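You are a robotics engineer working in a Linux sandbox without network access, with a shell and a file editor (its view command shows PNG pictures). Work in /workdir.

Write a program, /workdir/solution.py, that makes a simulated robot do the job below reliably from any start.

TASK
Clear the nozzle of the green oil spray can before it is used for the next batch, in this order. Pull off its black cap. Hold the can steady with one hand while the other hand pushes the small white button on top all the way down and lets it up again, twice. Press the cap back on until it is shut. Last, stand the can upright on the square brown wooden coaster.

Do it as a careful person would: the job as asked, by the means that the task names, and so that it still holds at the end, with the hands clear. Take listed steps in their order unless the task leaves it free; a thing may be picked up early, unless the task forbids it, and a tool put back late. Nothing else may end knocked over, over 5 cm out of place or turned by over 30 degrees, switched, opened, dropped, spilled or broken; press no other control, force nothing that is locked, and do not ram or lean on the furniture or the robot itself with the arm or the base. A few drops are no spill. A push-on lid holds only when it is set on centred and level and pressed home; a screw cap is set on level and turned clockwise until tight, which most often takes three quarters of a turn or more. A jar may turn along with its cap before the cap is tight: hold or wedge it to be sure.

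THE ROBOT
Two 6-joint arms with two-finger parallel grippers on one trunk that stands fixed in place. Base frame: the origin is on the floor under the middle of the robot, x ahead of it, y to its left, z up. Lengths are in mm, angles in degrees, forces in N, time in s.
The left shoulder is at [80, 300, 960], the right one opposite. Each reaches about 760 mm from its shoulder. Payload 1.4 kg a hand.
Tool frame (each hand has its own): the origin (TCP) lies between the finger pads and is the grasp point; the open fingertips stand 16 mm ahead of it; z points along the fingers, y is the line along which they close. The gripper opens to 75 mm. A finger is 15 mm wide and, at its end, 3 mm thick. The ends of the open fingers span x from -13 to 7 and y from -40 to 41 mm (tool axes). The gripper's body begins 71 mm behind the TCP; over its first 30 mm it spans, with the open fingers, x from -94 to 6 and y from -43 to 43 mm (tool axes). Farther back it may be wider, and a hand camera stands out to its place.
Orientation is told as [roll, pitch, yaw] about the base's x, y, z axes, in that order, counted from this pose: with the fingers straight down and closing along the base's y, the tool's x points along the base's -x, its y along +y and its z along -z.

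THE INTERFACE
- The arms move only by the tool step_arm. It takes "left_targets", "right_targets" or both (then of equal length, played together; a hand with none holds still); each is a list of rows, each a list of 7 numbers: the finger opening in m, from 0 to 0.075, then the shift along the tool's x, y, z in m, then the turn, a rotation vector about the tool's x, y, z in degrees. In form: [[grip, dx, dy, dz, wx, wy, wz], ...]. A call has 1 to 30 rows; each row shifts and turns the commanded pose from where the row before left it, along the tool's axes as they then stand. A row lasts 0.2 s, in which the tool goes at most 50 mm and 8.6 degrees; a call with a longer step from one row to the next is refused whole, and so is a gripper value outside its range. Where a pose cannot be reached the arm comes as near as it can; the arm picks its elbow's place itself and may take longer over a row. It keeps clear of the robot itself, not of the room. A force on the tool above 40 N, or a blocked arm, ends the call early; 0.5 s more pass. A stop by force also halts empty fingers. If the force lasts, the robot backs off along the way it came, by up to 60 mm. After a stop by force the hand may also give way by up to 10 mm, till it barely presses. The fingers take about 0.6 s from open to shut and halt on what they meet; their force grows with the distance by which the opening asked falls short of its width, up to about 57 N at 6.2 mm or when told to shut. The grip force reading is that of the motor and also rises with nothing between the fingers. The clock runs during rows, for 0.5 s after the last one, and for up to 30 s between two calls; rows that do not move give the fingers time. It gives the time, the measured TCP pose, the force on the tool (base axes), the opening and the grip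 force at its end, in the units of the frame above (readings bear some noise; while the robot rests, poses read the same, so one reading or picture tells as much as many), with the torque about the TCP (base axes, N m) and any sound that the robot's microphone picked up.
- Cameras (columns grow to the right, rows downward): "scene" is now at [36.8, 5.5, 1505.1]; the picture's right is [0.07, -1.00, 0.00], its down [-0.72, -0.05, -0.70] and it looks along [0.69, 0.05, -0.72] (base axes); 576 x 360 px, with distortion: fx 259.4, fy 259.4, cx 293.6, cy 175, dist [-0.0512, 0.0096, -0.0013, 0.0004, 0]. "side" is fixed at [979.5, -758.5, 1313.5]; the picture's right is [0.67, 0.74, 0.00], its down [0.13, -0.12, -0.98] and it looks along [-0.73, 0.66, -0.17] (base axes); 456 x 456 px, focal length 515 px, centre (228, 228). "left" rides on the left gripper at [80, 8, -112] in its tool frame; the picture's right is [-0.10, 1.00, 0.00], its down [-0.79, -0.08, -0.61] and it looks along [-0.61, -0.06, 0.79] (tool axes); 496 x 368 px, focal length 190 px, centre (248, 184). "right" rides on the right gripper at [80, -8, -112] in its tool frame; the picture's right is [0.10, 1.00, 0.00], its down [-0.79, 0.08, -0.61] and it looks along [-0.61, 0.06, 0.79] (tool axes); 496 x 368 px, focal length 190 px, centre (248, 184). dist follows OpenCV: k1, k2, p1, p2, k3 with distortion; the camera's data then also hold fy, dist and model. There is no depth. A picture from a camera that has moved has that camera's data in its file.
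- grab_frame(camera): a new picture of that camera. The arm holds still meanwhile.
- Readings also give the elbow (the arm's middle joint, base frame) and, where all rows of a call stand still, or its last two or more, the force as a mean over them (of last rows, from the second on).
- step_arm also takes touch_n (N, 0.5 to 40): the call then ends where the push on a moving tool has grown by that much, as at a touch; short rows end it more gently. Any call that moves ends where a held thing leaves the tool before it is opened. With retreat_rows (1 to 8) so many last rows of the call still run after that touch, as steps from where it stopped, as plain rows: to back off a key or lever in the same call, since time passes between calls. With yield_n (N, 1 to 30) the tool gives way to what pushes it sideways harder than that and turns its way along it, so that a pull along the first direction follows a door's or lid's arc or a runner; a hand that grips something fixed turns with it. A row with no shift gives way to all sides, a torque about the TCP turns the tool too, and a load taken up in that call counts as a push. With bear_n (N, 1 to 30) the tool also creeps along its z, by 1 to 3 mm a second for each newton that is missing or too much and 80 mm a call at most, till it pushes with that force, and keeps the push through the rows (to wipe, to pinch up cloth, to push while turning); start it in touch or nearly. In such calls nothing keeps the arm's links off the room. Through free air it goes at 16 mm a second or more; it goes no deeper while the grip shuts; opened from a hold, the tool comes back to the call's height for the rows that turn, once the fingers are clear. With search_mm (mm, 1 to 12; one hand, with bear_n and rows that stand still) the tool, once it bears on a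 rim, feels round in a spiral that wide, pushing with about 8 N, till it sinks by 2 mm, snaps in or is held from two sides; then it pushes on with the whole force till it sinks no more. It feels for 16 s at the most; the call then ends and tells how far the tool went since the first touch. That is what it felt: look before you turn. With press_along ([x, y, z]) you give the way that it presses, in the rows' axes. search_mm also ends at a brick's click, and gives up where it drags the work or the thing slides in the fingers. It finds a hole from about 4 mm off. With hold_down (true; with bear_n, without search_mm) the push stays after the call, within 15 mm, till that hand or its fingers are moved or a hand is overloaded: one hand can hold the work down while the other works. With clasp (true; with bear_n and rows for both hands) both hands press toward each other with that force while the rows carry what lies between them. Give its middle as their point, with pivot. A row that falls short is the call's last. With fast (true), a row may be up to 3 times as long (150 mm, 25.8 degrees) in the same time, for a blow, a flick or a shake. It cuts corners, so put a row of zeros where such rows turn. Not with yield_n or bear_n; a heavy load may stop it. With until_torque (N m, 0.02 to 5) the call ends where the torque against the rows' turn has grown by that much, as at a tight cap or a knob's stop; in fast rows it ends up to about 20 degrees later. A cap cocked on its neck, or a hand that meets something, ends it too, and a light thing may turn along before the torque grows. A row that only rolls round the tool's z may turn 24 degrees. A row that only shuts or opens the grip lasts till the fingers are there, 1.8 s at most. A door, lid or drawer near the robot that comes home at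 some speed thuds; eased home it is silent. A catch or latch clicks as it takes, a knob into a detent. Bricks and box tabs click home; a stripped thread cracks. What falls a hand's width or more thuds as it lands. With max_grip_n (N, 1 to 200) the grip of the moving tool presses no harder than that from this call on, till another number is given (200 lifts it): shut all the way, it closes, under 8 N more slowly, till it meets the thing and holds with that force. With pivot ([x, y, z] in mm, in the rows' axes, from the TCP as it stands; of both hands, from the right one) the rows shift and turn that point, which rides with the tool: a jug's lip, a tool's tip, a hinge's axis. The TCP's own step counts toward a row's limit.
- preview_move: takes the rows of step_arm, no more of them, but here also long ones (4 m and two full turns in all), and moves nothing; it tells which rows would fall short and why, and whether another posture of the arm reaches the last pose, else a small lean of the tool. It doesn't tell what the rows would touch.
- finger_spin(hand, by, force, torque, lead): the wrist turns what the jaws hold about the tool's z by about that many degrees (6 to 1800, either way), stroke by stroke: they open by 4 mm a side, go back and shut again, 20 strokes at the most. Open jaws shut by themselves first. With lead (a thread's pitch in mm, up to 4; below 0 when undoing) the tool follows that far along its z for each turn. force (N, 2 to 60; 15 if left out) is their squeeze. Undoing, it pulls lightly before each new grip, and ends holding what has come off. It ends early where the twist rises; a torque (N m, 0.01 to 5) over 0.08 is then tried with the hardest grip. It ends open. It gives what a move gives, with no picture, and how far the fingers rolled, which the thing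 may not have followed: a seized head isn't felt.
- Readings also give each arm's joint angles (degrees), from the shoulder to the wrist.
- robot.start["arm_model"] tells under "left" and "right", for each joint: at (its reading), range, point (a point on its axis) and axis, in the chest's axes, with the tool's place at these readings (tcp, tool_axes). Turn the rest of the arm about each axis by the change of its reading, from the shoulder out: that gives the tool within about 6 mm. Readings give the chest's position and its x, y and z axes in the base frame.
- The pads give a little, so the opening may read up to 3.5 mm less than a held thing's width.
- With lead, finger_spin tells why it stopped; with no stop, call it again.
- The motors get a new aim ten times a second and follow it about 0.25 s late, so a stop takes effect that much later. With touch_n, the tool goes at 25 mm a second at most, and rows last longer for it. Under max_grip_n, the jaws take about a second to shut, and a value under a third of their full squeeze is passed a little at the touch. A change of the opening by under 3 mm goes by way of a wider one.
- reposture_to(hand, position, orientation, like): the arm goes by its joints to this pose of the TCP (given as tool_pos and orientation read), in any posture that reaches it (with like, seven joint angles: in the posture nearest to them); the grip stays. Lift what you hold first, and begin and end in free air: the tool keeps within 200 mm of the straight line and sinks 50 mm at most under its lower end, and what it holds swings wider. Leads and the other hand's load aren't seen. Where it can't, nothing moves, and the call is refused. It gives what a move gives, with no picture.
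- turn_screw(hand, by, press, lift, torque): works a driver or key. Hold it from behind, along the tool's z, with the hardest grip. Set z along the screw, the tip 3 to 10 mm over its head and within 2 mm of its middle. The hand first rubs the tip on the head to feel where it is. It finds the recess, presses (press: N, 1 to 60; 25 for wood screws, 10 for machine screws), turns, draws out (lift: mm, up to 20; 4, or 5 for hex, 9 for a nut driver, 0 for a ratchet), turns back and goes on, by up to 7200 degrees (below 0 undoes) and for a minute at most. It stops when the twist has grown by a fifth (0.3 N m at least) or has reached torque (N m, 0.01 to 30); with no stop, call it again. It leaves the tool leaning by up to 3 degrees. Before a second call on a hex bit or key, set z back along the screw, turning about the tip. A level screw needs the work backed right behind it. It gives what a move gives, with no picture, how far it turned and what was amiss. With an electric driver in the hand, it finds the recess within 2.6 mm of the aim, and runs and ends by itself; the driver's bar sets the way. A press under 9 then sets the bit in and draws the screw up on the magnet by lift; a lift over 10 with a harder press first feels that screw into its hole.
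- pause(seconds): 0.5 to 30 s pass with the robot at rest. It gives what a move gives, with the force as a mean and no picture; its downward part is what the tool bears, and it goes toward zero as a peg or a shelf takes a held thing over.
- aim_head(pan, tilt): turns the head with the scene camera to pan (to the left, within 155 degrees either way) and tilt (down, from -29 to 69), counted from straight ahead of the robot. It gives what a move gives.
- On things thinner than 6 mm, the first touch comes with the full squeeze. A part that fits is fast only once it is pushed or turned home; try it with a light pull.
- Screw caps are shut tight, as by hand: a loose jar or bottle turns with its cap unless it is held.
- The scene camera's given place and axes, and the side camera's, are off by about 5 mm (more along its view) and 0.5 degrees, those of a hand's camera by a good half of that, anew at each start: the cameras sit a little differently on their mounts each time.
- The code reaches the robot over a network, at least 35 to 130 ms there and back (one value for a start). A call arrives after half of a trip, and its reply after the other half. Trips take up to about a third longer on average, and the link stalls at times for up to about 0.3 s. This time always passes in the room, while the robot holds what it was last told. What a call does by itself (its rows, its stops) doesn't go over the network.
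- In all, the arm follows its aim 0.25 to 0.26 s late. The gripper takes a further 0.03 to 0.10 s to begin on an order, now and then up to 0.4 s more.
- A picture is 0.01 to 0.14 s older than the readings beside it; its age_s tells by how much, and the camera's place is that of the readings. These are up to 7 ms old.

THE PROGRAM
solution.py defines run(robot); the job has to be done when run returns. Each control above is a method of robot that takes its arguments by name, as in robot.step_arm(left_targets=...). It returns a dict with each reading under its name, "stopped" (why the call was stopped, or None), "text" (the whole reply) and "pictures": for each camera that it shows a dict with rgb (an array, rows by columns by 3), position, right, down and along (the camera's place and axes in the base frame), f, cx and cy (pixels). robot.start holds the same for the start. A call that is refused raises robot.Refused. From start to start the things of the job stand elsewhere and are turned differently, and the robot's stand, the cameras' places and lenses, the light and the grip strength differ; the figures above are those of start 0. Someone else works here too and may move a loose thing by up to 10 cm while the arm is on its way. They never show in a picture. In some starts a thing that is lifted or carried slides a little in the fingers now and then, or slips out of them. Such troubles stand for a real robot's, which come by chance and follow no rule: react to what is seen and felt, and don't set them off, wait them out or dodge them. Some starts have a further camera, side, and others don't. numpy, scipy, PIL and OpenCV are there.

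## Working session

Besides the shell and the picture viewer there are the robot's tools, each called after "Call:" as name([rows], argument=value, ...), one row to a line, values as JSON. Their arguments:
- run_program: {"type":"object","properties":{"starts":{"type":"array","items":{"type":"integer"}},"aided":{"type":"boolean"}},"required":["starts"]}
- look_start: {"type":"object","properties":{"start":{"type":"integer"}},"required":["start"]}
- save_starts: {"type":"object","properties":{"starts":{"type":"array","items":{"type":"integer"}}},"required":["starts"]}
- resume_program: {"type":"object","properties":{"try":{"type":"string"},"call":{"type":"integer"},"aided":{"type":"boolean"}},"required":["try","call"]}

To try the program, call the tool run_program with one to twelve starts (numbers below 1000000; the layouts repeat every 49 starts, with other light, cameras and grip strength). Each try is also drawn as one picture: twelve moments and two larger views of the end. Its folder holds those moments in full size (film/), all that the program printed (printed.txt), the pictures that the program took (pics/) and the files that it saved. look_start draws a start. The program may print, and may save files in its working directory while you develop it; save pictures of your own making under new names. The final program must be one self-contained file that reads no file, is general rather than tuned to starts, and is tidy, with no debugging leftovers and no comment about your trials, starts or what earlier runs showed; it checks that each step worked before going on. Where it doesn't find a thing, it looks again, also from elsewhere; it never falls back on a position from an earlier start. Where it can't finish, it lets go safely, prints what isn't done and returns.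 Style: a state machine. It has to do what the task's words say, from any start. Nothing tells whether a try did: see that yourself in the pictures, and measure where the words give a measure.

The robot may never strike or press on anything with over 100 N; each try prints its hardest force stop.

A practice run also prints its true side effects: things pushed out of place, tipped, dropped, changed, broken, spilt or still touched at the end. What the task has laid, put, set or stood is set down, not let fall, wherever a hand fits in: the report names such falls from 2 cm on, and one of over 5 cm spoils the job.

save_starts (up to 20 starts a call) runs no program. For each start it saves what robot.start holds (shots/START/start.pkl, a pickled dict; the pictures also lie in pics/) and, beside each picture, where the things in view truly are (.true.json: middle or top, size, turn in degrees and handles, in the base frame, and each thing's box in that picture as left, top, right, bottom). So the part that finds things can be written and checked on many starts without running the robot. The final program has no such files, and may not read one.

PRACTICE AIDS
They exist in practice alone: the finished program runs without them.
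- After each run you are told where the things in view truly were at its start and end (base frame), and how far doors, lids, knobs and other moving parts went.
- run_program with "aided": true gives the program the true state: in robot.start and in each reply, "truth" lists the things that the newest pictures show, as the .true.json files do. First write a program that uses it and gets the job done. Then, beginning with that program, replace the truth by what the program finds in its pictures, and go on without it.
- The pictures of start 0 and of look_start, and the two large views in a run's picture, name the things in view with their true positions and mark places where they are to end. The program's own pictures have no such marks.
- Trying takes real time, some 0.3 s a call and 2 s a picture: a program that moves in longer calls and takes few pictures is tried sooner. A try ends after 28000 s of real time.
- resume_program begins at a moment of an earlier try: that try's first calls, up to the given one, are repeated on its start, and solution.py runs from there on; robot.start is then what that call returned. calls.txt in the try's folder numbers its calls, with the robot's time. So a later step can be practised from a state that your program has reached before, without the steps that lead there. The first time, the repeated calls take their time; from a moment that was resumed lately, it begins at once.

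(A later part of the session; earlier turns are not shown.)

```bash
cd /workdir && sed -n 420,430p src/d_job.py && cat src/b_vision.py && cat src/z_dev.py && cat t34.py
```

```text
        steps = {"pressing the button twice": self.presses == PRESSES, "shutting the cap": self.shut,
                 "standing the can on the coaster": self.placed}
        undone = [step for step, done in steps.items() if not done]
        print("Not done: " + ", ".join(undone) if undone else "Done.")


def run(robot):
    Job(robot).run()

# ---------------------------------------------------------------- vision

# Kinds of edge: the label's side, its top, the foot of its pale top band, the cap's outline.
LABEL, RIM, BAND, DARK = range(4)
Outline = namedtuple("Outline", "points normals kinds parts")


class View:
    """A picture with its camera, evened out for brightness and colour cast."""

    def __init__(self, picture):
        self.origin = np.array(picture["position"], float)
        self.axes = np.array([picture["right"], picture["down"], picture["along"]], float)
        self.focal = np.array([picture["f"], picture.get("fy", picture["f"])])
        self.centre = np.array([picture["cx"], picture["cy"]]) - 0.5
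        self.dist = picture.get("dist", (0.0,) * 5)
        rgb = cv2.GaussianBlur(picture["rgb"].astype(np.float32), (0, 0), 0.6)
        bright = np.percentile(rgb.mean(2), 70)
        red, green, blue = np.moveaxis(np.log(rgb * (120 / bright) + 10), 2, 0)
        light, over_red, over_blue = (red + green + blue) / 3, green - red, green - blue
        grey = self.grey_pixels(light, over_blue - over_red, over_blue + over_red)
        over_red, over_blue = over_red - np.median(over_red[grey]), over_blue - np.median(over_blue[grey])
        greenness = np.clip((over_red - 0.03) / 0.08, 0, 1) * np.clip((over_blue - 0.1) / 0.12, 0, 1)
        self.maps = np.dstack([light, over_red, over_blue, greenness]).astype(np.float32)

    @staticmethod
    def grey_pixels(light, warmth, green):
        """Walls and crockery: bright, less green than the can, and colder than the wood without being blue."""
        chosen = light >= np.median(light)
        chosen &= green <= np.percentile(green[chosen], 60)
        cold, warm = np.percentile(warmth[chosen], (10, 45))
        return chosen & (warmth >= cold) & (warmth <= warm)

    def hide_rows(self, first):
        self.maps[first:] = np.nan

    def project(self, points):
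        local = (points - self.origin) @ self.axes.T
        depth = np.maximum(local[..., 2], 1.0)
        x, y = local[..., 0] / depth, local[..., 1] / depth
        k1, k2, p1, p2, k3 = self.dist
        r = np.minimum(x * x + y * y, 4.0)
        gain = 1 + r * (k1 + r * (k2 + r * k3))
        bent = (x * gain + 2 * p1 * x * y + p2 * (r + 2 * x * x),
                y * gain + 2 * p2 * x * y + p1 * (r + 2 * y * y))
        return np.stack(bent, -1) * self.focal + self.centre

    def sample(self, points):
        """Light, green over red, green over blue and greenness at these points; NaN outside the picture."""
        pixels = self.project(points).astype(np.float32)
        count = pixels.size // 2
        flat = np.resize(pixels, (count // 256 + 1, 256, 2))
        values = cv2.remap(self.maps, flat, None, cv2.INTER_LINEAR,
                           borderMode=cv2.BORDER_CONSTANT, borderValue=(np.nan,) * 4)
        return np.moveaxis(values.reshape(-1, 4)[:count].reshape(pixels.shape[:-1] + (4,)), -1, 0)


def outline(view, foot, up, pieces):
    """Points on the outline of round things (N feet and axes), with normals one pixel long.

    A piece is (shape, kind, radius, low, high). The shape "sides" gives both edges from low to high;
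    "top" and "bottom" give the outermost arc of an end, "ring" the near arc.
    """
    foot, up = foot[:, None], up[:, None]
    to_camera = view.origin - foot
    camera_height = dot(to_camera, up)
    across = to_camera - camera_height * up
    distance = np.linalg.norm(across, axis=-1, keepdims=True)
    near = across / distance
    side = np.cross(up, near)
    points, normals, kinds, parts = [], [], [], []
    for shape, kind, radius, low, high in pieces:
        grazing = np.arccos(np.minimum(radius / distance, 1.0))
        if shape == "sides":
            heights = np.linspace(low, high, max(4, int((high - low) / 4)))[None, :, None]
            edges = [(sign * grazing, heights) for sign in (-1, 1)]
        else:
            spread = np.linspace(-0.85, 0.85, 14)[None, :, None]
            far = {"top": camera_height > high, "bottom": camera_height < high, "ring": False}[shape]
            edges = [(np.where(far, np.pi + spread * (np.pi - grazing), spread * grazing), high)]
        for angle, height in edges:
            radial = np.cos(angle) * near + np.sin(angle) * side
            point = foot + height * up + radius * radial
            ray = point - view.origin
            if shape == "sides":
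                normal = np.broadcast_to(radial, point.shape)
            else:
                normal = unit(np.cross(np.cross(up, radial), ray))
                normal = normal * np.sign(dot(normal, up)) * (-1 if shape == "bottom" else 1)
            points.append(point)
            normals.append(normal * (ray @ view.axes[2])[..., None] / view.focal[0])
            kinds += [kind] * point.shape[1]
            parts += [len(points) - 1] * point.shape[1]
    return Outline(np.concatenate(points, 1), np.concatenate(normals, 1), np.array(kinds), np.array(parts))


def edge_step(view, points, normals, kinds, reach):
    """How strongly the colour changes across outline points, in the way their kind calls for."""
    light, over_red, over_blue, _ = view.sample(points - reach * normals) - view.sample(points + reach * normals)
    any_step = np.sqrt((light / 0.25) ** 2 + (over_red / 0.15) ** 2 + (over_blue / 0.2) ** 2)
    choices = [any_step, over_blue / 0.25, over_red / 0.15, np.maximum(-light / 0.35, 0.3 * any_step)]
    return np.nan_to_num(np.choose(kinds, choices))


def edge_score(view, line, reach):
    """For each outline point, how well the picture bears it out (about 1 at best)."""
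    points, normals, kinds = line.points, line.normals, line.kinds
    ray = unit(points - view.origin)
    across = np.tanh(edge_step(view, points, normals, kinds, reach))
    along = np.tanh(np.abs(edge_step(view, points, np.cross(ray, normals), kinds, reach)))
    outside = np.nan_to_num(view.sample(points + (reach + 1.5) * normals))
    inside = np.nan_to_num(view.sample(points - (reach + 1.5) * normals))
    black = np.clip((4.7 - inside[0]) / 0.7, 0, 1) * (1 - inside[3]) * (inside[0] > 0)
    fitting = np.choose(kinds, [0.85 + 0.15 * inside[3], inside[3] * 0.5 + 0.5, inside[3], 0.6 + 0.4 * black])
    return (across - 0.6 * along) * fitting - 0.8 * outside[3] * (kinds != BAND)


CAN_BODY = [("sides", LABEL, CAN_RADIUS, 12, LABEL_TOP - 2), ("ring", RIM, CAN_RADIUS, 0, LABEL_TOP),
            ("ring", BAND, CAN_RADIUS, 0, LABEL_TOP - BAND_WIDTH)]
CAPPED_CAN = CAN_BODY + [("sides", DARK, CAP_RADIUS, CAP_SEAT + 4, CAP_SEAT + CAP_HEIGHT - 4),
                         ("top", DARK, CAP_RADIUS - 1, 0, CAP_SEAT + CAP_HEIGHT)]
LOOSE_CAP = [("sides", DARK, CAP_RADIUS, 3, CAP_HEIGHT - 4), ("top", DARK, CAP_RADIUS - 1, 0, CAP_HEIGHT),
             ("bottom", DARK, CAP_RADIUS, 0, 0)]


class RoundFit:
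    """Fits a round thing's outline in one view, about a guess.

    The five unknowns are the shift of its axis point at the given height, and its lean.
    """

    def __init__(self, view, pieces, guess, height, spread):
        self.view, self.pieces, self.height = view, pieces, height
        self.spread = np.array([spread[0], spread[0], spread[1]] + [np.radians(spread[2])] * 2)
        self.guess, self.frame = guess, turn_onto(UP, guess.up)

    def axes(self, values):
        real = np.atleast_2d(values) * self.spread
        up = unit(np.column_stack([real[:, 3:], np.ones(len(real))])) @ self.frame.T
        return self.guess.at(self.height) + real[:, :3] @ self.frame.T - self.height * up, up

    def line(self, values):
        return outline(self.view, *self.axes(values), self.pieces)

    def values_of(self, foot, up):
        lean = up @ self.frame
        shift = (foot + self.height * up - self.guess.at(self.height)) @ self.frame
        return np.column_stack([shift, lean[:, :2] / lean[:, 2:]]) / self.spread

    def score(self, cloud, reach):
        return edge_score(self.view, self.line(cloud), reach).mean(1) - 0.003 * np.sum(cloud ** 2, -1)

    def side_planes(self, sign):
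        """Normals of the planes through the camera and the best straight edges near one side of the guess."""
        sides = [piece for piece in self.pieces if piece[0] == "sides"]
        line = outline(self.view, self.guess.foot[None], self.guess.up[None], sides)
        chosen = line.parts % 2 == (sign > 0)
        points, normals = line.points[0, chosen], line.normals[0, chosen]
        pixel = np.linalg.norm(normals, axis=1, keepdims=True)
        step, normals = np.median(pixel) / 2, normals / pixel
        count = int(min(3 * self.spread[0], 40) / step)
        offsets = np.arange(-count, count + 1) * step
        beside = Outline(points + offsets[:, None, None] * normals, normals * pixel, line.kinds[chosen], None)
        table = edge_score(self.view, beside, 1.2)
        ends = np.arange(len(offsets))
        share = (points - points[0]) @ self.guess.up / ((points[-1] - points[0]) @ self.guess.up)
        sums = sum(table[np.rint(ends[:, None] * (1 - t) + ends * t).astype(int), k] for k, t in enumerate(share))
        lean = (offsets[:, None] - offsets) / np.linalg.norm(points[-1] - points[0]) / self.spread[3]
        sums = (sums / len(share) - 0.008 * lean ** 2).astype(np.float32)
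        low, high = np.nonzero(sums == cv2.dilate(sums, np.ones((5, 5))))
        best = np.argsort(-sums[low, high])[:14]
        inward = (sides[0][2] - sides[-1][2]) * normals[-1]
        planes = unit(np.cross(points[0] + offsets[low[best], None] * normals[0] - self.view.origin,
                               points[-1] + inward + offsets[high[best], None] * normals[-1] - self.view.origin))
        return planes * np.sign(planes @ normals[0])[:, None]

    def side_pairs(self):
        """The axes that pairs of straight edges call for, each at several heights."""
        first, second = self.side_planes(-1), self.side_planes(1)
        first, second = np.repeat(first, len(second), 0), np.tile(second, (len(first), 1))
        up = unit(np.cross(first, second) + 1e-9)
        up *= np.sign(up @ self.guess.up)[:, None]
        on_axis = self.view.origin - self.pieces[0][2] * (first + second) / np.maximum(1 + dot(first, second), 1e-3)
        foot = on_axis + (dot(self.guess.at(self.height) - on_axis, up) - self.height) * up
        values = self.values_of(foot, up)
        values = values[np.argsort(np.sum(values ** 2, 1))[:100]]
        heights = np.outer(np.linspace(-2.5, 2.5, 31), [0, 0, 1, 0, 0])
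        return (values[:, None] + heights).reshape(-1, 5)

    def narrow(self, cloud, reaches):
        """A shrinking random search for the outline that the picture bears out best."""
        random = np.random.default_rng(0)
        for reach in reaches:
            best = cloud[np.argsort(-self.score(cloud, reach))[:20]]
            steps = random.multivariate_normal(np.zeros(5), np.cov(best.T) + 1e-3 * np.eye(5), 400)
            cloud = np.vstack([best, best[random.integers(0, 20, 400)] + steps * random.uniform(0.1, 1.0, (400, 1))])
        return cloud[0]

    def search(self):
        scattered = np.random.default_rng(0).normal(size=(1500, 5))
        found = np.array([self.narrow(scattered, (5, 4, 3, 2, 1.5, 1.2, 1.2)),
                          self.narrow(self.side_pairs(), (1.5, 1.2, 1.2, 1.2))])
        return found[self.score(found, 1.2).argmax()]

    def refine(self, values):
        """Pulls the outline onto the steepest edge next to each of its points."""
        offsets = np.arange(-2.0, 2.01, 0.2)
        for _ in range(2):
            line = self.line(values)
            points, normals = line.points[0], line.normals[0]
            beside = points + offsets[:, None, None] * normals
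            peak = edge_step(self.view, beside, normals, line.kinds, 0.8).argmax(0)
            edge = points + offsets[peak, None] * normals
            weight = np.sqrt(np.clip(edge_score(self.view, line._replace(points=edge[None]), 1.2)[0], 0, 1))
            weight *= (peak > 0) & (peak < len(offsets) - 1)

            def misses(trial):
                off = dot(self.line(trial).points[0] - edge, normals)[:, 0] / dot(normals, normals)[:, 0]
                soft = np.sign(off) * np.sqrt(np.log1p((off / 0.5) ** 2))
                return np.concatenate([1.2 * weight * soft, trial])

            values = least_squares(misses, values, max_nfev=12).x
        return values

    def solve(self):
        """The axis found, and how well the picture bears out the part of its outline that is in view."""
        rough = self.search()
        values = self.refine(rough)
        if self.score(values, 1.2)[0] < 0.92 * self.score(rough, 1.2)[0]:
            values = rough
        line = self.line(values)
        each = edge_score(self.view, line, 1.5)[0]
        foot, up = self.axes(values)
        in_view = np.isfinite(self.view.sample(line.points)[0, 0])
        return Axis(foot[0], up[0]), float(each.sum() / max(in_view.sum(), 30))


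def counter_grid(x_range, y_range, step, height=COUNTER_Z):
    x, y = np.meshgrid(np.arange(*x_range, step), np.arange(*y_range, step), indexing="ij")
    return np.dstack([x, y, np.full(x.shape, height)])


def best_upright(view, pieces, feet, body):
    """Of the given places on the counter, where an upright round thing fits best, and how well.

    body(feet) tells how much the thing's inside looks the part there, from 0 to 1.
    """
    feet = feet[np.argsort(-body(feet))[:1500]]
    for step, reach in ((1.5, 2.0), (0.5, 1.2), (0.0, 1.2)):
        line = outline(view, feet, np.tile(UP, (len(feet), 1)), pieces)
        score = edge_score(view, line, reach).mean(1) * np.minimum(2 * body(feet), 1)
        best = feet[score.argmax()]
        feet = best + step * counter_grid((-5, 6), (-5, 6), 1, 0).reshape(-1, 3)
    return Axis(best, UP), float(score.max())


def front_face(view, feet, radius, heights):
    """The maps on the side of upright round things that faces the camera."""
    near = unit((view.origin - feet) * [1, 1, 0])
    side = np.cross(UP, near)
    points = [feet + radius * (np.cos(a) * near + np.sin(a) * side) + h * UP for a in (-0.7, 0, 0.7) for h in heights]
    return np.nan_to_num(view.sample(np.stack(points, 1)))


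def blackness(maps):
    return np.mean(np.clip((4.3 - maps[0]) / 0.6, 0, 1) * (maps[0] > 0) * (1 - maps[3]), 1)


def find_can(view, capped, stand=COUNTER_Z):
    """The can standing on the counter: a green body, under a black top if it is capped."""
    def body(feet):
        green = front_face(view, feet, CAN_RADIUS, (50, 70, 90, 105, 118))[3].mean(1)
        return green * blackness(front_face(view, feet, CAP_RADIUS, (145, 165, 185))) if capped else green

    pieces = (CAPPED_CAN if capped else CAN_BODY) + [("bottom", LABEL, CAN_RADIUS, 0, 0)]
    return best_upright(view, pieces, counter_grid((300, 900), (-560, 560), 4, stand).reshape(-1, 3), body)


def find_cap(view, near):
    """The cap standing on the counter, within 15 cm of a place."""
    def body(feet):
        return blackness(front_face(view, feet, CAP_RADIUS, (8, 22, 38, 54)))

    feet = counter_grid((near[0] - 150, near[0] + 150), (near[1] - 150, near[1] + 150), 3).reshape(-1, 3)
    return best_upright(view, LOOSE_CAP, feet, body)


def square_score(view, middles, yaws, reach):
    """How well the dark rim of a dull brown square shows against the lighter wood of the counter."""
    angles = np.radians(yaws[:, None] + [0, 90, 180, 270])
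    out = np.dstack([np.cos(angles), np.sin(angles), 0 * angles])[:, :, None]
    rim = middles[:, None, None] + out * COASTER_SIDE / 2 + np.cross(UP, out) * np.linspace(-38, 38, 9)[:, None]
    facing = dot(out, view.origin - rim) > 0
    top = rim + UP * COASTER_HEIGHT
    around = view.sample(np.where(facing, rim, top) + reach * out)
    line = view.sample(np.where(facing, (rim + top) / 2, top) - (reach - 3) * out)
    face = view.sample(top - (reach + 5) * out)
    step = np.tanh((around[0] - line[0]) / 0.6) * np.clip((around[0] - face[0]) / 0.15 + 0.3, 0, 1)
    valley = 0.6 + 0.4 * np.tanh((face[0] - line[0]) / 0.2)
    brown = np.clip((face[2] - face[1] - 0.05) / 0.1, 0, 1) * np.clip((around[2] - around[1] - 0.15) / 0.12, 0, 1)
    return np.nan_to_num(step * valley * brown * (1 - face[3])).mean((1, 2))


def find_coaster(view, can):
    """The middle of the square brown coaster, and how well it shows. The can may stand on it."""
    feet = counter_grid((300, 900), (-560, 400), 6).reshape(-1, 3)
    face = view.sample(feet[:, None] + counter_grid((-24, 25), (-24, 25), 24, COASTER_HEIGHT).reshape(-1, 3))
    ring = view.sample(feet[:, None] + np.array([78 * heading(a) for a in range(0, 360, 30)]))
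    darker = np.nan_to_num(np.median(ring[0], 1) - face[0].mean(1) - face[0].std(1))
    brown = np.clip(np.nan_to_num(face[2] - face[1] - 0.05) / 0.1, 0, 1).mean(1)
    feet = np.vstack([feet[np.argsort(-np.minimum(darker, 0.4) * brown)[:500]],
                      feet[np.linalg.norm((feet - can)[:, :2], axis=1) < 75]])
    middles, yaws = np.repeat(feet, 15, 0), np.tile(np.arange(0, 90, 6.0), len(feet))
    nudges = np.stack(np.meshgrid(*[np.arange(-2, 3)] * 3), -1).reshape(-1, 3)
    for step, reach, keep in ((2.0, 6, 20), (0.7, 4, 2), (0.0, 4, 1)):
        score = square_score(view, middles, yaws, reach)
        best = np.argsort(-score)[:keep]
        middles = (middles[best, None] + step * nudges * [1, 1, 0]).reshape(-1, 3)
        yaws = (yaws[best, None] + step * nudges[:, 2]).ravel()
    return middles[0], float(score.max())


def find_edge(view):
    """The x of the counter's front edge: where its wood colour begins."""
    maps = view.sample(counter_grid((250, 700), (-200, 260), 2))
    woody = np.nan_to_num(np.clip(-maps[1], 0, 0.3) + 0.5 * np.clip(maps[2], 0, 0.6)) * (maps[0] > 3.6)
    profile = np.median(woody, 1)
    rise = [profile[k:k + 25].mean() - profile[k - 10:k].mean() for k in range(10, len(profile) - 25)]
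    return 250 + 2.0 * (10 + int(np.argmax(rise))), float(max(rise))



# ---- development logging
import pickle as _pk, re as _re, traceback as _tb
np.set_printoptions(precision=1, suppress=True, linewidth=200)
_LOG = []
_OUT = open('dev.txt', 'w')
def _p(*a): print(*a, file=_OUT, flush=True)
_T = {}
class _Spy:
    def __init__(s, r):
        s._r = r; s.start = r.start; s.Refused = r.Refused; s.last = r.start; s.n = 0; s.pic = None
    def __getattr__(s, name):
        def call(**kw):
            r = getattr(s._r, name)(**kw); s.n += 1
            if 'left_tool_pos' in r: s.last = r
            for t in r.get('truth') or []: _T[t['name']] = t
            for c, p in (r.get('pictures') or {}).items(): s.pic = (c, p)
            n = [l for l in r['text'].split('\n') if not l.startswith(('left_', 'right_', 'chest', 'head', 't:', 'left joints', 'right joints')) and l.strip()]
            if name == 'step_arm' and (n or r['stopped']): _p(f'  #{s.n}', r['stopped'], n)
            _LOG.append(('call', s.n, name, {k: v for k, v in r.items() if k not in ('pictures', 'text', 'arm_model')}, dict(_T)))
            return r
        return call
def _truth():
    return ' '.join(f"{k[-6:]}{[int(v) for v in _T[k]['centre']]}t{_T[k].get('tilt')}" for k in ('oil spray can', 'spray can cap', 'wooden coaster') if k in _T)
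_run0 = run
def run(robot):
    spy = _Spy(robot)
    solve = RoundFit.solve
    def solve2(self):
        a, q = solve(self)
        _LOG.append(('fit', spy.n, spy.pic, dict(pieces=self.pieces, guess=tuple(self.guess), height=self.height, spread=self.spread, out=tuple(a), q=q, state=st[0], last={k: v for k, v in spy.last.items() if k not in ('pictures', 'text', 'arm_model')}), dict(_T)))
        _p(f'  #{spy.n} fit', spy.pic[0], a.at(self.height), 'd', a.at(self.height) - self.guess.at(self.height), 'lean', np.degrees(a.up[:2]), f'q {q:.2f}')
        return a, q
    RoundFit.solve = solve2
    look = Body.look
    def look2(self, camera):
        v = look(self, camera)
        if camera == 'scene': _LOG.append(('scene', spy.n, spy.pic, dict(state=st[0]), dict(_T)))
        return v
    Body.look = look2
    play = Body.play
    def play2(self, rows, **k):
        try: return play(self, rows, **k)
        finally:
            for h in rows: _LOG.append(('move', spy.n, h.name, dict(aim=tuple(h.aim), pose=tuple(h.pose), force=h.force, trim=h.trim, state=st[0], w=h.width), dict(_T)))
    Body.play = play2
    check = Load.has_slid
    def check2(self):
        old = self.now; r = check(self)
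        if r: _p('  SLID', self.now.at(self.height) - old.at(self.height), angle_between(self.now.up, old.up)); print(f'#{spy.n} slid {(self.now.at(self.height) - old.at(self.height))[0]:.0f}', end='; ')
        return r
    Load.has_slid = check2
    st = ['']
    def wrap(name):
        f = getattr(Job, name)
        def g(self, *a, **k):
            st[0] = name
            _p(f"#{spy.n} t={spy.last['t']:.0f} {name}", _truth())
            try: return f(self, *a, **k)
            except Setback as e:
                _p('  SETBACK', e); print(f'#{spy.n}', name, end=' '); raise
        g.__name__ = name
        setattr(Job, name, g)
    src = _STATES
    for name in src: wrap(name)
    try: _run0(spy)
    except Exception: print(_tb.format_exc())
    finally:
        _p(f"#{spy.n} t={spy.last['t']:.0f} end", _truth())
        _pk.dump(_LOG, open('log.pkl', 'wb'))
import pickle,sys,glob,numpy as np
np.set_printoptions(precision=1,suppress=True,linewidth=200)
rows=[]
def lean(u,az):
    f=np.array([np.cos(az),np.sin(az),0]);s=np.array([-np.sin(az),np.cos(az),0]);return np.degrees([u@f,u@s])
for pat in sys.argv[1:]:
  for f in sorted(glob.glob(f'runs/{pat}_*/log.pkl')):
    L=pickle.load(open(f,'rb'));take=None;pull=None;prev=None;pfit=None
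    for i,e in enumerate(L):
        if e[0]=='fit':
            d=e[3]
            if d['state']=='pull_cap': pfit=d['out'][1]
            if d['state']=='fetch_cap' and d['last']['left_gripper_width']>65: ffit=d['out'][1]
            if d['state']=='shut_cap':
                if len(d['pieces'])==3 and d['pieces'][0][1]==3:
                    from scipy.spatial.transform import Rotation as Ro
                    R=Ro.from_euler('xyz',d['last']['left_orientation'],degrees=True).as_matrix()*[-1,1,-1];inhand=R.T@d['out'][1]
                else: cfit=d['out'][1]
        if e[0]!='move' or e[2]!='left': continue
        d=e[3]
        if d['state']=='fetch_cap' and prev['w']>65 and d['w']<62: take=d['pose'][1]
        if d['state']=='shut_cap' and d['force'][2]<-1 and prev['force'][2]==0:
            # the call before the last approach
            k=[x for x in L[:i] if x[0]=='move' and x[2]=='left'][-2];R=k[3]['pose'][1];T=k[4]
            az=np.arctan2(R[1,2],R[0,2]);off=np.array(T['spray can cap']['centre'])-T['oil spray can']['centre']
            ok=e[4]['spray can cap']['tilt']<4
            rows.append([int(f[5:8]),int(f.split('start')[1].split('/')[0]),ok,T['spray can cap']['tilt'],*np.radians(lean(off,az)),*lean(R@take.T@[0,0,1.],az),*lean(R@inhand,az),*lean(cfit,az),*lean(pfit,az),*lean(R@take.T@ffit,az),T['oil spray can']['tilt']])
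        prev=d
A=np.array(rows,float);np.save('shut.npy',A)
print(len(A),'fails',(A[:,2]==0).sum())
print('run start ok tilt | off f,s | grav f,s | cap f,s | can f,s | pull f,s | fetchfit f,s')
print(A[(A[:,2]==0)|(A[:,3]>=5)])
print('mean',A[:,3:].mean(0));print('sd  ',A[:,3:].std(0))
t=A[:,3];G,C,K,P,F=A[:,6:8],A[:,8:10],A[:,10:12],A[:,12:14],A[:,14:16]
for n,v in (('grav',G),('cap-can',C-K),('cap-pull',C-P),('fetch-pull',F-P),('cap',C)):
    m=np.linalg.norm(v,axis=1);print(n,'rms',np.sqrt(np.mean((m-t)**2)).round(2),'corr',np.corrcoef(m,t)[0,1].round(2))
from scipy.optimize import least_squares
def pred(p): return p[0]*G+p[1]*C+p[2]*K+p[3]*P+p[4]*F+p[5:7]
r=min((least_squares(lambda p:np.sqrt(np.sum(pred(p)**2,1)+p[7]**2)-t,np.r_[x,0,0,1.]) for x in ([1,0,0,0,0],[0,1,0,-1,0],[.5,.5,-.2,-.3,0])),key=lambda r:r.cost)
print(r.x.round(2).tolist(),np.sqrt(np.mean(r.fun**2)).round(2))
```

```bash
cd /workdir && ls runs | tail -30; cat lg.py calls.py show.py
```

```text
039_start24
039_start315
040_start302
040_start303
040_start314
040_start315
041_start302
042_start302
042_start303
042_start304
042_start314
042_start315
043_start400
043_start401
043_start402
043_start403
043_start404
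043_start405
043_start406
043_start407
043_start408
043_start409
043_start410
043_start411
044_start400
045_start400
045_start401
045_start406
045_start407
045_start411
import pickle,sys,numpy as np
from scipy.spatial.transform import Rotation as Rot
np.set_printoptions(precision=0,suppress=True,linewidth=200)
def ang(R):
    z=R[:,2];return np.degrees([np.arctan2(z[1],z[0]),-np.arcsin(z[2]),np.arcsin(R[2,1])])
def f(v): return '('+' '.join(f'{x:.0f}' for x in v)+')'
L=pickle.load(open(f'runs/{int(sys.argv[1]):03d}_start{sys.argv[2]}/log.pkl','rb'));a,b=int(sys.argv[3]),int(sys.argv[4]);last=None
for e in L:
    if e[0]=='call' and 'left_force' in e[3]: last=e[3]
    if not a<=e[1]<=b: continue
    T=e[4];tr=' '.join(f"{k[-3:]}{f(T[k]['centre'])}t{T[k].get('tilt')}" for k in('oil spray can','spray can cap') if k in T)
    if 'spray button' in T: tr+=f" btn{T['spray button'].get('now')}"
    if e[0]=='move':
        d=e[3];print(e[1],e[2][0],'aim',f(d['aim'][0]),'err',f(d['pose'][0]-d['aim'][0]),f(ang(d['pose'][1])-ang(d['aim'][1])),'trim',f(d['trim'][:3]),'F',f'{d["force"][2]:.0f}','read',f(last[e[2]+'_force']),'w',d['w'],tr)
    if e[0]=='fit':
        d=e[3];o=d['out'];print(e[1],'fit',f(o[0]+d['height']*o[1]),f(np.degrees(o[1][:2])),round(d['q'],2))
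import sys,glob,os
d=f'runs/{int(sys.argv[1]):03d}_start{sys.argv[2]}'
L=[l.split() for l in open(d+'/calls.txt')]
pics=sorted(os.path.basename(p)[:-4] for p in glob.glob(d+'/pics/*.png') if not os.path.basename(p).startswith('000'))
g=[l for l in L if l[3]=='grab_frame']
m={a[0]:b for a,b in zip(g,pics)}
prev=0
for l in L:
    if int(sys.argv[3])<=int(l[0])<=int(sys.argv[4]): print(l[0],f'{float(l[1]):.0f}+{float(l[1])-prev:.1f}',m.get(l[0],l[3][:4]),end=' | ')
    prev=float(l[1])
print()
exec(open('vt.py').read())
# show.py RUN start:n ...
ims=[];run=int(sys.argv[1])
for a in sys.argv[2:]:
    s,n=map(int,a.split(':'))
    L=pickle.load(open(f'runs/{run:03d}_start{s}/log.pkl','rb'))
    es=[e for e in L if e[0]=='fit' and e[1]<=n];e=[x for x in es if x[1]==es[-1][1]][0]
    p=e[2][1];v=View(p);d=e[3]
    im=draw(p,v,Axis(*d['guess']),d['pieces'],col=(255,0,0))
    im=draw(p,v,Axis(*d['out']),d['pieces'],im=im)
    ims.append(cv2.rotate(im[:640,220:780],cv2.ROTATE_180));print(s,e[1],round(d['q'],2),end='; ')
mont(ims,4,'v/a.png',1600)
```

```bash
cd /workdir && grep -v " fit " runs/045_start411/dev.txt | cut -c1-260 | head -90; echo ------; cat runs/043_start407/printed.txt; grep -v " fit " runs/045_start407/dev.txt | cut -c1-220 | head -60
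```

```text
#0 t=0 get_ready 
#2 t=7 survey ay can[563, 194, 1016]t0 an cap[563, 194, 1104]t0 oaster[476, -182, 944]t0
#4 t=8 bring_can ay can[563, 194, 1016]t0 an cap[563, 194, 1104]t0 oaster[476, -182, 944]t0
  #37 None ['heard: pop']
#43 t=53 hold_can ay can[397, 92, 1016]t0 an cap[398, 88, 1103]t5 oaster[476, -182, 944]t0
#62 t=71 pull_cap ay can[394, 92, 1017]t2 an cap[398, 82, 1103]t16 oaster[476, -182, 944]t0
  SETBACK the left hand does not see what it is after
#70 t=81 recover ay can[394, 91, 1017]t2 an cap[398, 82, 1103]t16 oaster[476, -182, 944]t0
#72 t=84 let_go ay can[394, 91, 1017]t2 an cap[398, 82, 1103]t16 oaster[476, -182, 944]t0
#80 t=100 survey ay can[396, 91, 1016]t0 an cap[407, 82, 1100]t19 oaster[476, -182, 944]t0
#81 t=100 hold_can ay can[396, 91, 1016]t0 an cap[407, 82, 1100]t19 oaster[476, -182, 944]t0
#98 t=121 pull_cap ay can[393, 91, 1017]t1 an cap[400, 85, 1102]t14 oaster[476, -182, 944]t0
#118 t=145 park_cap ay can[393, 90, 1016]t1 an cap[394, 84, 1153]t2 oaster[476, -182, 944]t0
#134 t=164 press_button ay can[393, 90, 1016]t1 an cap[403, 232, 971]t0 oaster[476, -182, 944]t0
  #147 None ['heard: click']
  #158 None ['heard: click']
#165 t=206 fetch_cap ay can[393, 91, 1016]t1 an cap[403, 232, 971]t0 oaster[476, -182, 944]t0
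#180 t=222 shut_cap ay can[393, 91, 1016]t1 an cap[402, 232, 994]t0 oaster[476, -182, 944]t0
  #192 None ['heard: snap']
#193 t=240 let_go ay can[392, 91, 1016]t1 an cap[391, 91, 1105]t1 oaster[476, -182, 944]t0
#203 t=258 survey ay can[394, 91, 1016]t0 an cap[394, 91, 1104]t0 oaster[476, -182, 944]t0
#204 t=258 stand_can ay can[394, 91, 1016]t0 an cap[394, 91, 1104]t0 oaster[476, -182, 944]t0
  #241 None ['heard: pop']
  #251 None ['heard: snap']
#254 t=313 survey ay can[468, -180, 1025]t0 an cap[469, -181, 1112]t0 oaster[476, -182, 944]t0
#255 t=313 bring_can ay can[468, -180, 1025]t0 an cap[469, -181, 1112]t0 oaster[476, -182, 944]t0
  SLID [26.7  1.5  5.8] 2.4119587567170737
#298 t=360 hold_can ay can[417, 91, 1016]t0 an cap[417, 90, 1103]t0 oaster[476, -182, 944]t0
#309 t=372 pull_cap ay can[415, 90, 1016]t0 an cap[415, 90, 1103]t0 oaster[476, -182, 944]t0
  #318 None ['heard: pop']
#319 t=389 park_cap ay can[416, 91, 1016]t0 an cap[412, 93, 1150]t10 oaster[476, -182, 944]t0
#335 t=408 fetch_cap ay can[416, 91, 1016]t0 an cap[424, 230, 971]t0 oaster[476, -182, 944]t0
#352 t=425 shut_cap ay can[416, 91, 1016]t0 an cap[424, 230, 996]t0 oaster[476, -182, 944]t0
  #367 None ['heard: snap']
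#368 t=446 let_go ay can[416, 91, 1016]t0 an cap[416, 91, 1105]t0 oaster[476, -182, 944]t0
#378 t=464 survey ay can[416, 91, 1016]t0 an cap[416, 91, 1104]t0 oaster[476, -182, 944]t0
#379 t=464 stand_can ay can[416, 91, 1016]t0 an cap[416, 91, 1104]t0 oaster[476, -182, 944]t0
#423 t=514 survey ay can[464, -178, 1025]t0 an cap[464, -178, 1113]t0 oaster[476, -182, 944]t0
#424 t=514 end ay can[464, -178, 1025]t0 an cap[464, -178, 1113]t0 oaster[476, -182, 944]t0
------
Setback: the cap is not to be seen
Done.
#0 t=0 get_ready 
#4 t=10 survey ay can[518, 116, 1016]t0 an cap[518, 116, 1104]t0 oaster[484, -122, 944]t0
#6 t=12 bring_can ay can[518, 116, 1016]t0 an cap[518, 116, 1104]t0 oaster[484, -122, 944]t0
#42 t=51 hold_can ay can[464, 89, 1016]t0 an cap[464, 89, 1104]t0 oaster[484, -122, 944]t0
#52 t=62 pull_cap ay can[466, 89, 1016]t0 an cap[466, 90, 1105]t0 oaster[484, -122, 944]t0
  #64 None ['heard: pop']
#65 t=81 park_cap ay can[466, 90, 1016]t0 an cap[467, 92, 1152]t11 oaster[484, -122, 944]t0
#81 t=101 press_button ay can[466, 90, 1016]t0 an cap[472, 224, 971]t0 oaster[484, -122, 944]t0
  #97 None ['heard: click']
  #110 None ['heard: click']
#120 t=149 fetch_cap ay can[466, 91, 1016]t0 an cap[472, 224, 971]t0 oaster[484, -122, 944]t0
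#140 t=168 shut_cap ay can[466, 91, 1016]t0 an cap[470, 224, 997]t0 oaster[484, -122, 944]t0
  #152 None ['heard: snap']
#153 t=186 let_go ay can[467, 91, 1016]t0 an cap[465, 91, 1105]t3 oaster[484, -122, 944]t0
#163 t=204 survey ay can[467, 91, 1016]t0 an cap[467, 91, 1104]t0 oaster[484, -122, 944]t0
#164 t=204 stand_can ay can[467, 91, 1016]t0 an cap[467, 91, 1104]t0 oaster[484, -122, 944]t0
#214 t=258 survey ay can[481, -123, 1025]t0 an cap[481, -123, 1113]t0 oaster[484, -122, 944]t0
#215 t=258 end ay can[481, -123, 1025]t0 an cap[481, -123, 1113]t0 oaster[484, -122, 944]t0
```

```bash
cd /workdir && python lg.py 45 411 17 45 | cut -c1-200; echo; python lg.py 45 411 214 254 | cut -c1-200
```

```text
17 r aim (566 208 1047) err (-1 0 -12) (0 1 -0) trim (-4 -0 4) F 0 read (5 4 -0) w 75.1 can(563 194 1016)t0 cap(563 194 1104)t0
18 r aim (566 208 1047) err (-0 -1 -3) (-0 0 -0) trim (-3 -0 14) F 0 read (4 4 -1) w 75.1 can(563 194 1016)t0 cap(563 194 1104)t0
19 fit (565 206 1049) (-2 -0) 0.63
20 r aim (567 207 1049) err (-0 -1 0) (-0 -0 -0) trim (-3 -0 14) F 0 read (-2 -1 -2) w 75.1 can(563 194 1016)t0 cap(563 194 1104)t0
21 fit (566 205 1048) (-2 0) 0.65
22 r aim (567 207 1049) err (-1 -1 4) (-0 -0 -0) trim (-3 -0 14) F 0 read (-1 -1 -0) w 54.5 can(561 196 1017)t1 cap(560 197 1105)t2
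23 r aim (566 206 1065) err (0 0 -8) (-0 -1 -0) trim (-3 -0 0) F 3 read (13 12 1) w 54.5 can(561 196 1017)t2 cap(559 197 1105)t2
24 fit (564 208 1053) (-4 0) 0.5
25 r aim (566 206 1065) err (-1 -1 4) (-0 -1 -0) trim (-3 -1 8) F 3 read (1 -0 -2) w 54.5 can(560 195 1030)t2 cap(558 196 1118)t2
26 r aim (539 190 1065) err (-2 2 4) (-0 -0 0) trim (-3 -1 8) F 3 read (10 11 0) w 54.5 can(530 183 1029)t1 cap(529 184 1118)t1
27 r aim (513 174 1065) err (-1 2 2) (-0 -0 -0) trim (-3 -1 8) F 3 read (1 2 -2) w 54.5 can(505 166 1030)t1 cap(503 167 1118)t1
28 r aim (487 158 1065) err (-1 1 6) (-0 -1 0) trim (-3 -1 8) F 3 read (7 8 0) w 54.5 can(478 149 1034)t1 cap(477 149 1122)t1
29 fit (482 158 1064) (-2 2) 0.54
30 r aim (487 158 1065) err (-0 0 5) (-0 -1 0) trim (-3 -2 2) F 3 read (2 2 -1) w 54.5 can(479 148 1033)t1 cap(477 148 1122)t1
31 r aim (487 158 1065) err (-1 -0 2) (0 -0 -0) trim (-2 -2 -2) F 3 read (3 4 -0) w 54.5 can(478 147 1030)t1 cap(477 148 1119)t1
32 r aim (461 142 1065) err (-0 1 -4) (-0 0 -0) trim (-2 -2 -2) F 3 read (5 4 -2) w 54.5 can(452 131 1025)t1 cap(451 133 1113)t1
33 r aim (435 126 1065) err (-1 1 -4) (-0 0 0) trim (-2 -2 -2) F 3 read (4 4 -3) w 54.5 can(426 113 1025)t1 cap(426 115 1113)t1
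34 r aim (409 110 1065) err (1 1 -3) (0 0 -0) trim (-2 -2 -2) F 3 read (4 3 -2) w 54.5 can(402 97 1027)t1 cap(400 98 1116)t1
35 r aim (409 110 1064) err (1 1 -2) (0 0 -0) trim (-2 -2 -2) F 3 read (3 3 -2) w 54.5 can(402 97 1027)t1 cap(400 98 1116)t1
36 fit (406 107 1054) (-2 2) 0.52
37 r aim (409 110 1064) err (-1 -1 -3) (0 0 0) trim (-3 -3 -1) F 3 read (4 3 -2) w 54.5 can(400 96 1026)t1 cap(399 97 1115)t1
38 r aim (409 110 1064) err (-1 -1 -1) (0 0 0) trim (-2 -2 2) F 3 read (4 3 -2) w 54.5 can(400 96 1028)t1 cap(399 96 1116)t1
39 r aim (409 110 1050) err (-2 -0 8) (0 -1 -1) trim (-2 -2 2) F 3 read (4 3 -0) w 54.5 can(400 95 1023)t2 cap(397 95 1112)t2
40 r aim (409 110 1050) err (-4 -3 0) (0 1 1) trim (-2 -2 2) F -1 read (1 2 2) w 54.5 can(397 93 1016)t1 cap(397 94 1105)t1
41 r aim (405 107 1050) err (0 -0 0) (-0 -0 -0) trim (-2 -2 2) F 0 read (3 3 1) w 54.5 can(397 93 1016)t1 cap(397 94 1105)t1
42 r aim (405 107 1050) err (-1 0 0) (0 -0 0) trim (-2 -2 2) F 0 read (-0 0 -0) w 75.1 can(397 92 1016)t0 cap(398 88 1103)t5
43 r aim (385 33 1063) err (1 -1 1) (-0 -0 -0) trim (-2 -2 2) F 0 read (4 4 0) w 75.1 can(397 92 1016)t0 cap(398 88 1103)t5
44 r aim (414 6 1082) err (-3 -2 1) (-0 -0 -0) trim (-2 -2 2) F 0 read (-6 -1 -3) w 75.1 can(397 92 1016)t0 cap(398 88 1103)t5
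45 fit (405 103 1034) (-1 1) 0.65

214 r aim (406 100 1048) err (0 2 -0) (0 0 0) trim (1 2 -1) F 0 read (-3 -5 -1) w 75.1 can(394 91 1016)t0 cap(394 91 1104)t0 btn-0.0
215 r aim (406 100 1048) err (1 2 1) (0 0 0) trim (1 1 -1) F 0 read (1 0 1) w 75.1 can(394 91 1016)t0 cap(394 91 1104)t0 btn-0.0
216 r aim (406 100 1048) err (0 1 -2) (0 0 0) trim (-0 -1 -2) F 0 read (1 1 1) w 75.1 can(394 91 1016)t0 cap(394 91 1104)t0 btn-0.0
217 fit (399 98 1046) (-3 -0) 0.61
218 r aim (401 99 1046) err (2 -0 -9) (0 1 -0) trim (-0 -1 -2) F 0 read (3 4 -1) w 75.1 can(394 91 1016)t0 cap(394 91 1104)t0 btn-0.0
219 r aim (401 99 1046) err (1 -1 -0) (0 0 -0) trim (-2 -1 6) F 0 read (3 3 0) w 75.1 can(394 91 1016)t0 cap(394 91 1104)t0 btn-0.0
220 fit (399 100 1047) (-2 -0) 0.62
221 r aim (400 101 1047) err (1 -3 -3) (0 0 -0) trim (-2 -1 6) F 0 read (1 -1 -2) w 75.1 can(394 91 1016)t0 cap(394 91 1104)t0 btn-0.0
222 r aim (400 101 1047) err (0 0 3) (-0 -0 0) trim (-3 2 9) F 0 read (-0 -3 -4) w 75.1 can(394 91 1016)t0 cap(394 91 1104)t0 btn-0.0
223 r aim (400 101 1047) err (-0 0 2) (0 -0 -0) trim (-3 2 7) F 0 read (1 2 -1) w 75.1 can(394 91 1016)t0 cap(394 91 1104)t0 btn-0.0
224 r aim (400 101 1047) err (-0 -0 1) (-0 -0 0) trim (-3 1 5) F 0 read (0 -0 -1) w 75.1 can(394 91 1016)t0 cap(394 91 1104)t0 btn-0.0
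225 fit (399 99 1047) (-2 0) 0.66
226 r aim (400 101 1047) err (-0 -0 1) (-0 -0 0) trim (-3 1 5) F 0 read (1 -1 0) w 54.5 can(392 93 1017)t1 cap(391 94 1105)t1 btn-0.0
227 r aim (400 101 1059) err (0 0 -7) (-0 0 0) trim (-3 1 0) F 3 read (-2 -2 -5) w 54.5 can(392 94 1019)t1 cap(391 95 1108)t1 btn-0.0
228 fit (394 100 1047) (-1 2) 0.46
229 r aim (400 101 1059) err (-0 1 0) (-0 -0 0) trim (-3 1 6) F 3 read (-1 1 -4) w 54.5 can(391 94 1026)t1 cap(390 95 1115)t1 btn-0.0
230 r aim (409 70 1059) err (-0 4 8) (-0 -1 1) trim (-3 1 6) F 3 read (3 5 -2) w 54.5 can(398 69 1036)t1 cap(397 69 1124)t1 btn-0.0
231 fit (406 76 1067) (-3 -0) 0.46
232 r aim (409 70 1059) err (-1 -1 2) (0 -0 0) trim (-3 -3 -1) F 3 read (2 5 -2) w 54.5 can(398 64 1029)t1 cap(397 65 1118)t1 btn-0.0
233 r aim (418 40 1059) err (-1 -1 -1) (0 0 -0) trim (-3 -3 -1) F 3 read (2 4 -1) w 54.5 can(405 33 1027)t1 cap(405 34 1116)t1 btn-0.0
234 r aim (427 10 1059) err (-1 -1 1) (0 0 -0) trim (-3 -3 -1) F 3 read (3 3 -1) w 54.5 can(415 2 1030)t1 cap(414 3 1118)t1 btn-0.0
235 r aim (436 -21 1059) err (-0 -1 1) (-0 -0 -0) trim (-3 -3 -1) F 3 read (2 2 -1) w 54.5 can(424 -28 1031)t1 cap(423 -27 1120)t1 btn-0.0
236 r aim (445 -51 1070) err (-0 -1 3) (-0 -1 -0) trim (-3 -3 -1) F 3 read (4 3 -1) w 54.5 can(432 -58 1044)t1 cap(431 -58 1132)t1 btn-0.0
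237 fit (438 -52 1068) (-1 2) 0.52
238 r aim (454 -82 1070) err (1 -1 4) (-0 -1 -1) trim (-3 -3 -1) F 3 read (3 3 -0) w 54.5 can(442 -89 1045)t1 cap(440 -88 1134)t1 btn-0.0
239 fit (448 -83 1070) (-1 2) 0.5
240 r aim (462 -112 1070) err (1 -1 3) (-0 -1 -1) trim (-3 -3 -1) F 3 read (2 2 -2) w 54.5 can(451 -120 1046)t1 cap(449 -119 1134)t1 btn-0.0
241 r aim (471 -142 1070) err (-0 -3 1) (-0 0 -1) trim (-3 -3 -1) F 3 read (-1 1 -4) w 54.5 can(458 -151 1044)t1 cap(457 -151 1132)t1 btn-0.0
242 r aim (480 -173 1070) err (-3 -3 2) (0 -0 -1) trim (-3 -3 -1) F 3 read (-5 0 -4) w 54.5 can(464 -182 1046)t1 cap(462 -182 1134)t1 btn-0.0
244 r aim (480 -173 1067) err (-3 -3 5) (0 -0 -1) trim (-3 -3 -1) F 3 read (-3 0 -2) w 54.5 can(464 -182 1045)t1 cap(462 -182 1134)t1 btn-0.0
245 fit (470 -176 1067) (-1 2) 0.5
246 r aim (480 -173 1067) err (-1 -2 -1) (-0 0 -0) trim (-0 -0 -5) F 3 read (-1 -2 -2) w 54.5 can(466 -183 1040)t0 cap(466 -183 1128)t0 btn-0.0
247 r aim (480 -173 1067) err (-0 0 -1) (-0 0 -0) trim (1 1 -5) F 3 read (-3 -2 -2) w 54.5 can(466 -181 1040)t0 cap(466 -181 1128)t0 btn-0.0
248 r aim (480 -173 1053) err (2 1 5) (-0 -0 -0) trim (1 1 -5) F 3 read (-0 -1 0) w 54.5 can(469 -181 1031)t1 cap(468 -181 1120)t1 btn-0.0
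249 r aim (480 -173 1053) err (1 -1 -3) (-0 1 0) trim (1 1 -5) F -1 read (0 -1 3) w 54.5 can(468 -181 1025)t0 cap(468 -181 1113)t0 btn-0.0
250 r aim (482 -174 1050) err (0 0 0) (0 -0 0) trim (1 1 -5) F 0 read (-4 0 0) w 54.5 can(469 -181 1025)t0 cap(469 -181 1113)t0 btn-0.0
251 r aim (482 -174 1050) err (0 0 1) (0 -0 0) trim (1 1 -5) F 0 read (-0 -0 0) w 74.5 can(468 -180 1025)t0 cap(469 -181 1112)t0 btn-0.0
252 r aim (419 -218 1063) err (5 1 -3) (-0 0 0) trim (1 1 -5) F 0 read (3 1 1) w 74.5 can(468 -180 1025)t0 cap(469 -181 1112)t0 btn-0.0
253 r aim (419 -218 1088) err (2 1 -11) (-0 1 1) trim (1 1 -5) F 0 read (1 2 -3) w 74.5 can(468 -180 1025)t0 cap(469 -181 1112)t0 btn-0.0
254 r aim (335 -330 1110) err (2 1 -3) (0 0 -0) trim (0 0 0) F 0 read (1 1 -1) w 74.5 can(468 -180 1025)t0 cap(469 -181 1112)t0 btn-0.0
```

```bash
cd /workdir && cat > t35.py <<'EOF'
import glob,re,sys,collections
for pat in sys.argv[1:]:
  for f in sorted(glob.glob(f'runs/{pat}_*/dev.txt')):
    st='';out=[]
    for l in open(f):
        m=re.match(r'#\d+ t=\d+ (\w+)',l)
        if m: st=m.group(1)
        if 'heard' in l:
            s=re.findall(r'heard: ([^\']*)',l)[0]
            if (st,s) not in (('pull_cap','pop'),('press_button','click'),('shut_cap','snap')): out.append((l.split()[0],st,s))
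    if out: print(f,out)
EOF
python t35.py '02*' '03*' '04*'; ls runs/03*/dev.txt runs/04*/dev.txt | wc -l; head -5 runs/043_start411/calls.txt; ls runs/045_start411 runs/045_start411/film
```

```text
runs/040_start302/dev.txt [('#32', 'bring_can', 'thud, thud, thud')]
runs/040_start315/dev.txt [('#177', 'stand_can', 'pop'), ('#187', 'let_go', 'thud, thud')]
runs/045_start400/dev.txt [('#145', 'park_cap', 'thud')]
runs/045_start411/dev.txt [('#37', 'bring_can', 'pop'), ('#241', 'stand_can', 'pop'), ('#251', 'stand_can', 'snap')]
26
1 3.6 s step_arm
2 7.2 s step_arm
3 8.4 s aim_head
4 8.4 s grab_frame
5 13.2 s step_arm
runs/045_start411:
calls.txt
dev.txt
film
film.png
log.pkl
pics
printed.txt
solution.py

runs/045_start411/film:
00_0s.png
01_33s.png
02_53s.png
03_91s.png
04_128s.png
05_161s.png
06_219s.png
07_258s.png
08_349s.png
09_455s.png
10_490s.png
11_514s.png
```

```bash
cd /workdir && python - <<'EOF'
from PIL import Image
for n in ('02_53s','01_33s','08_349s'):
    im=Image.open(f'runs/045_start411/film/{n}.png');print(im.size)
EOF
cat runs/045_start411/printed.txt; python calls.py 45 411 17 45; ls *.py | tr '\n' ' '; ls *.md *.txt 2>/dev/null
```

```text
(640, 400)
(640, 400)
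(640, 400)
#70 pull_cap Setback: the left hand does not see what it is after
#276 slid 27; Done.
17 25+1.0 step | 18 26+0.9 step | 19 26+0.1 023_right | 20 28+1.5 step | 21 28+0.0 025_right | 22 30+2.0 step | 23 31+0.9 step | 24 31+0.1 028_right | 25 32+1.7 step | 26 34+1.4 step | 27 35+1.1 step | 28 36+1.3 step | 29 36+0.1 034_right | 30 38+1.5 step | 31 39+0.7 step | 32 40+1.2 step | 33 41+1.2 step | 34 42+1.2 step | 35 43+0.7 step | 36 43+0.1 043_right | 37 45+1.6 step | 38 46+0.9 step | 39 47+1.6 step | 40 48+0.9 step | 41 49+0.8 step | 42 51+2.4 step | 43 53+2.0 step | 44 54+1.2 step | 45 54+0.0 054_right | 
build.py calls.py clear.py fing.py kin.py lg.py mont.py pr.py r2.py show.py solution.py solution_v2_final.py solution_v3_final.py stiff.py stiff2.py t1.py t10.py t11.py t12.py t13.py t14.py t15.py t16.py t17.py t18.py t19.py t2.py t3.py t30.py t31.py t32.py t33.py t34.py t35.py t4.py t5.py t6.py t7.py t8.py t9.py tab.py top.py util.py vt.py dev.txt
```

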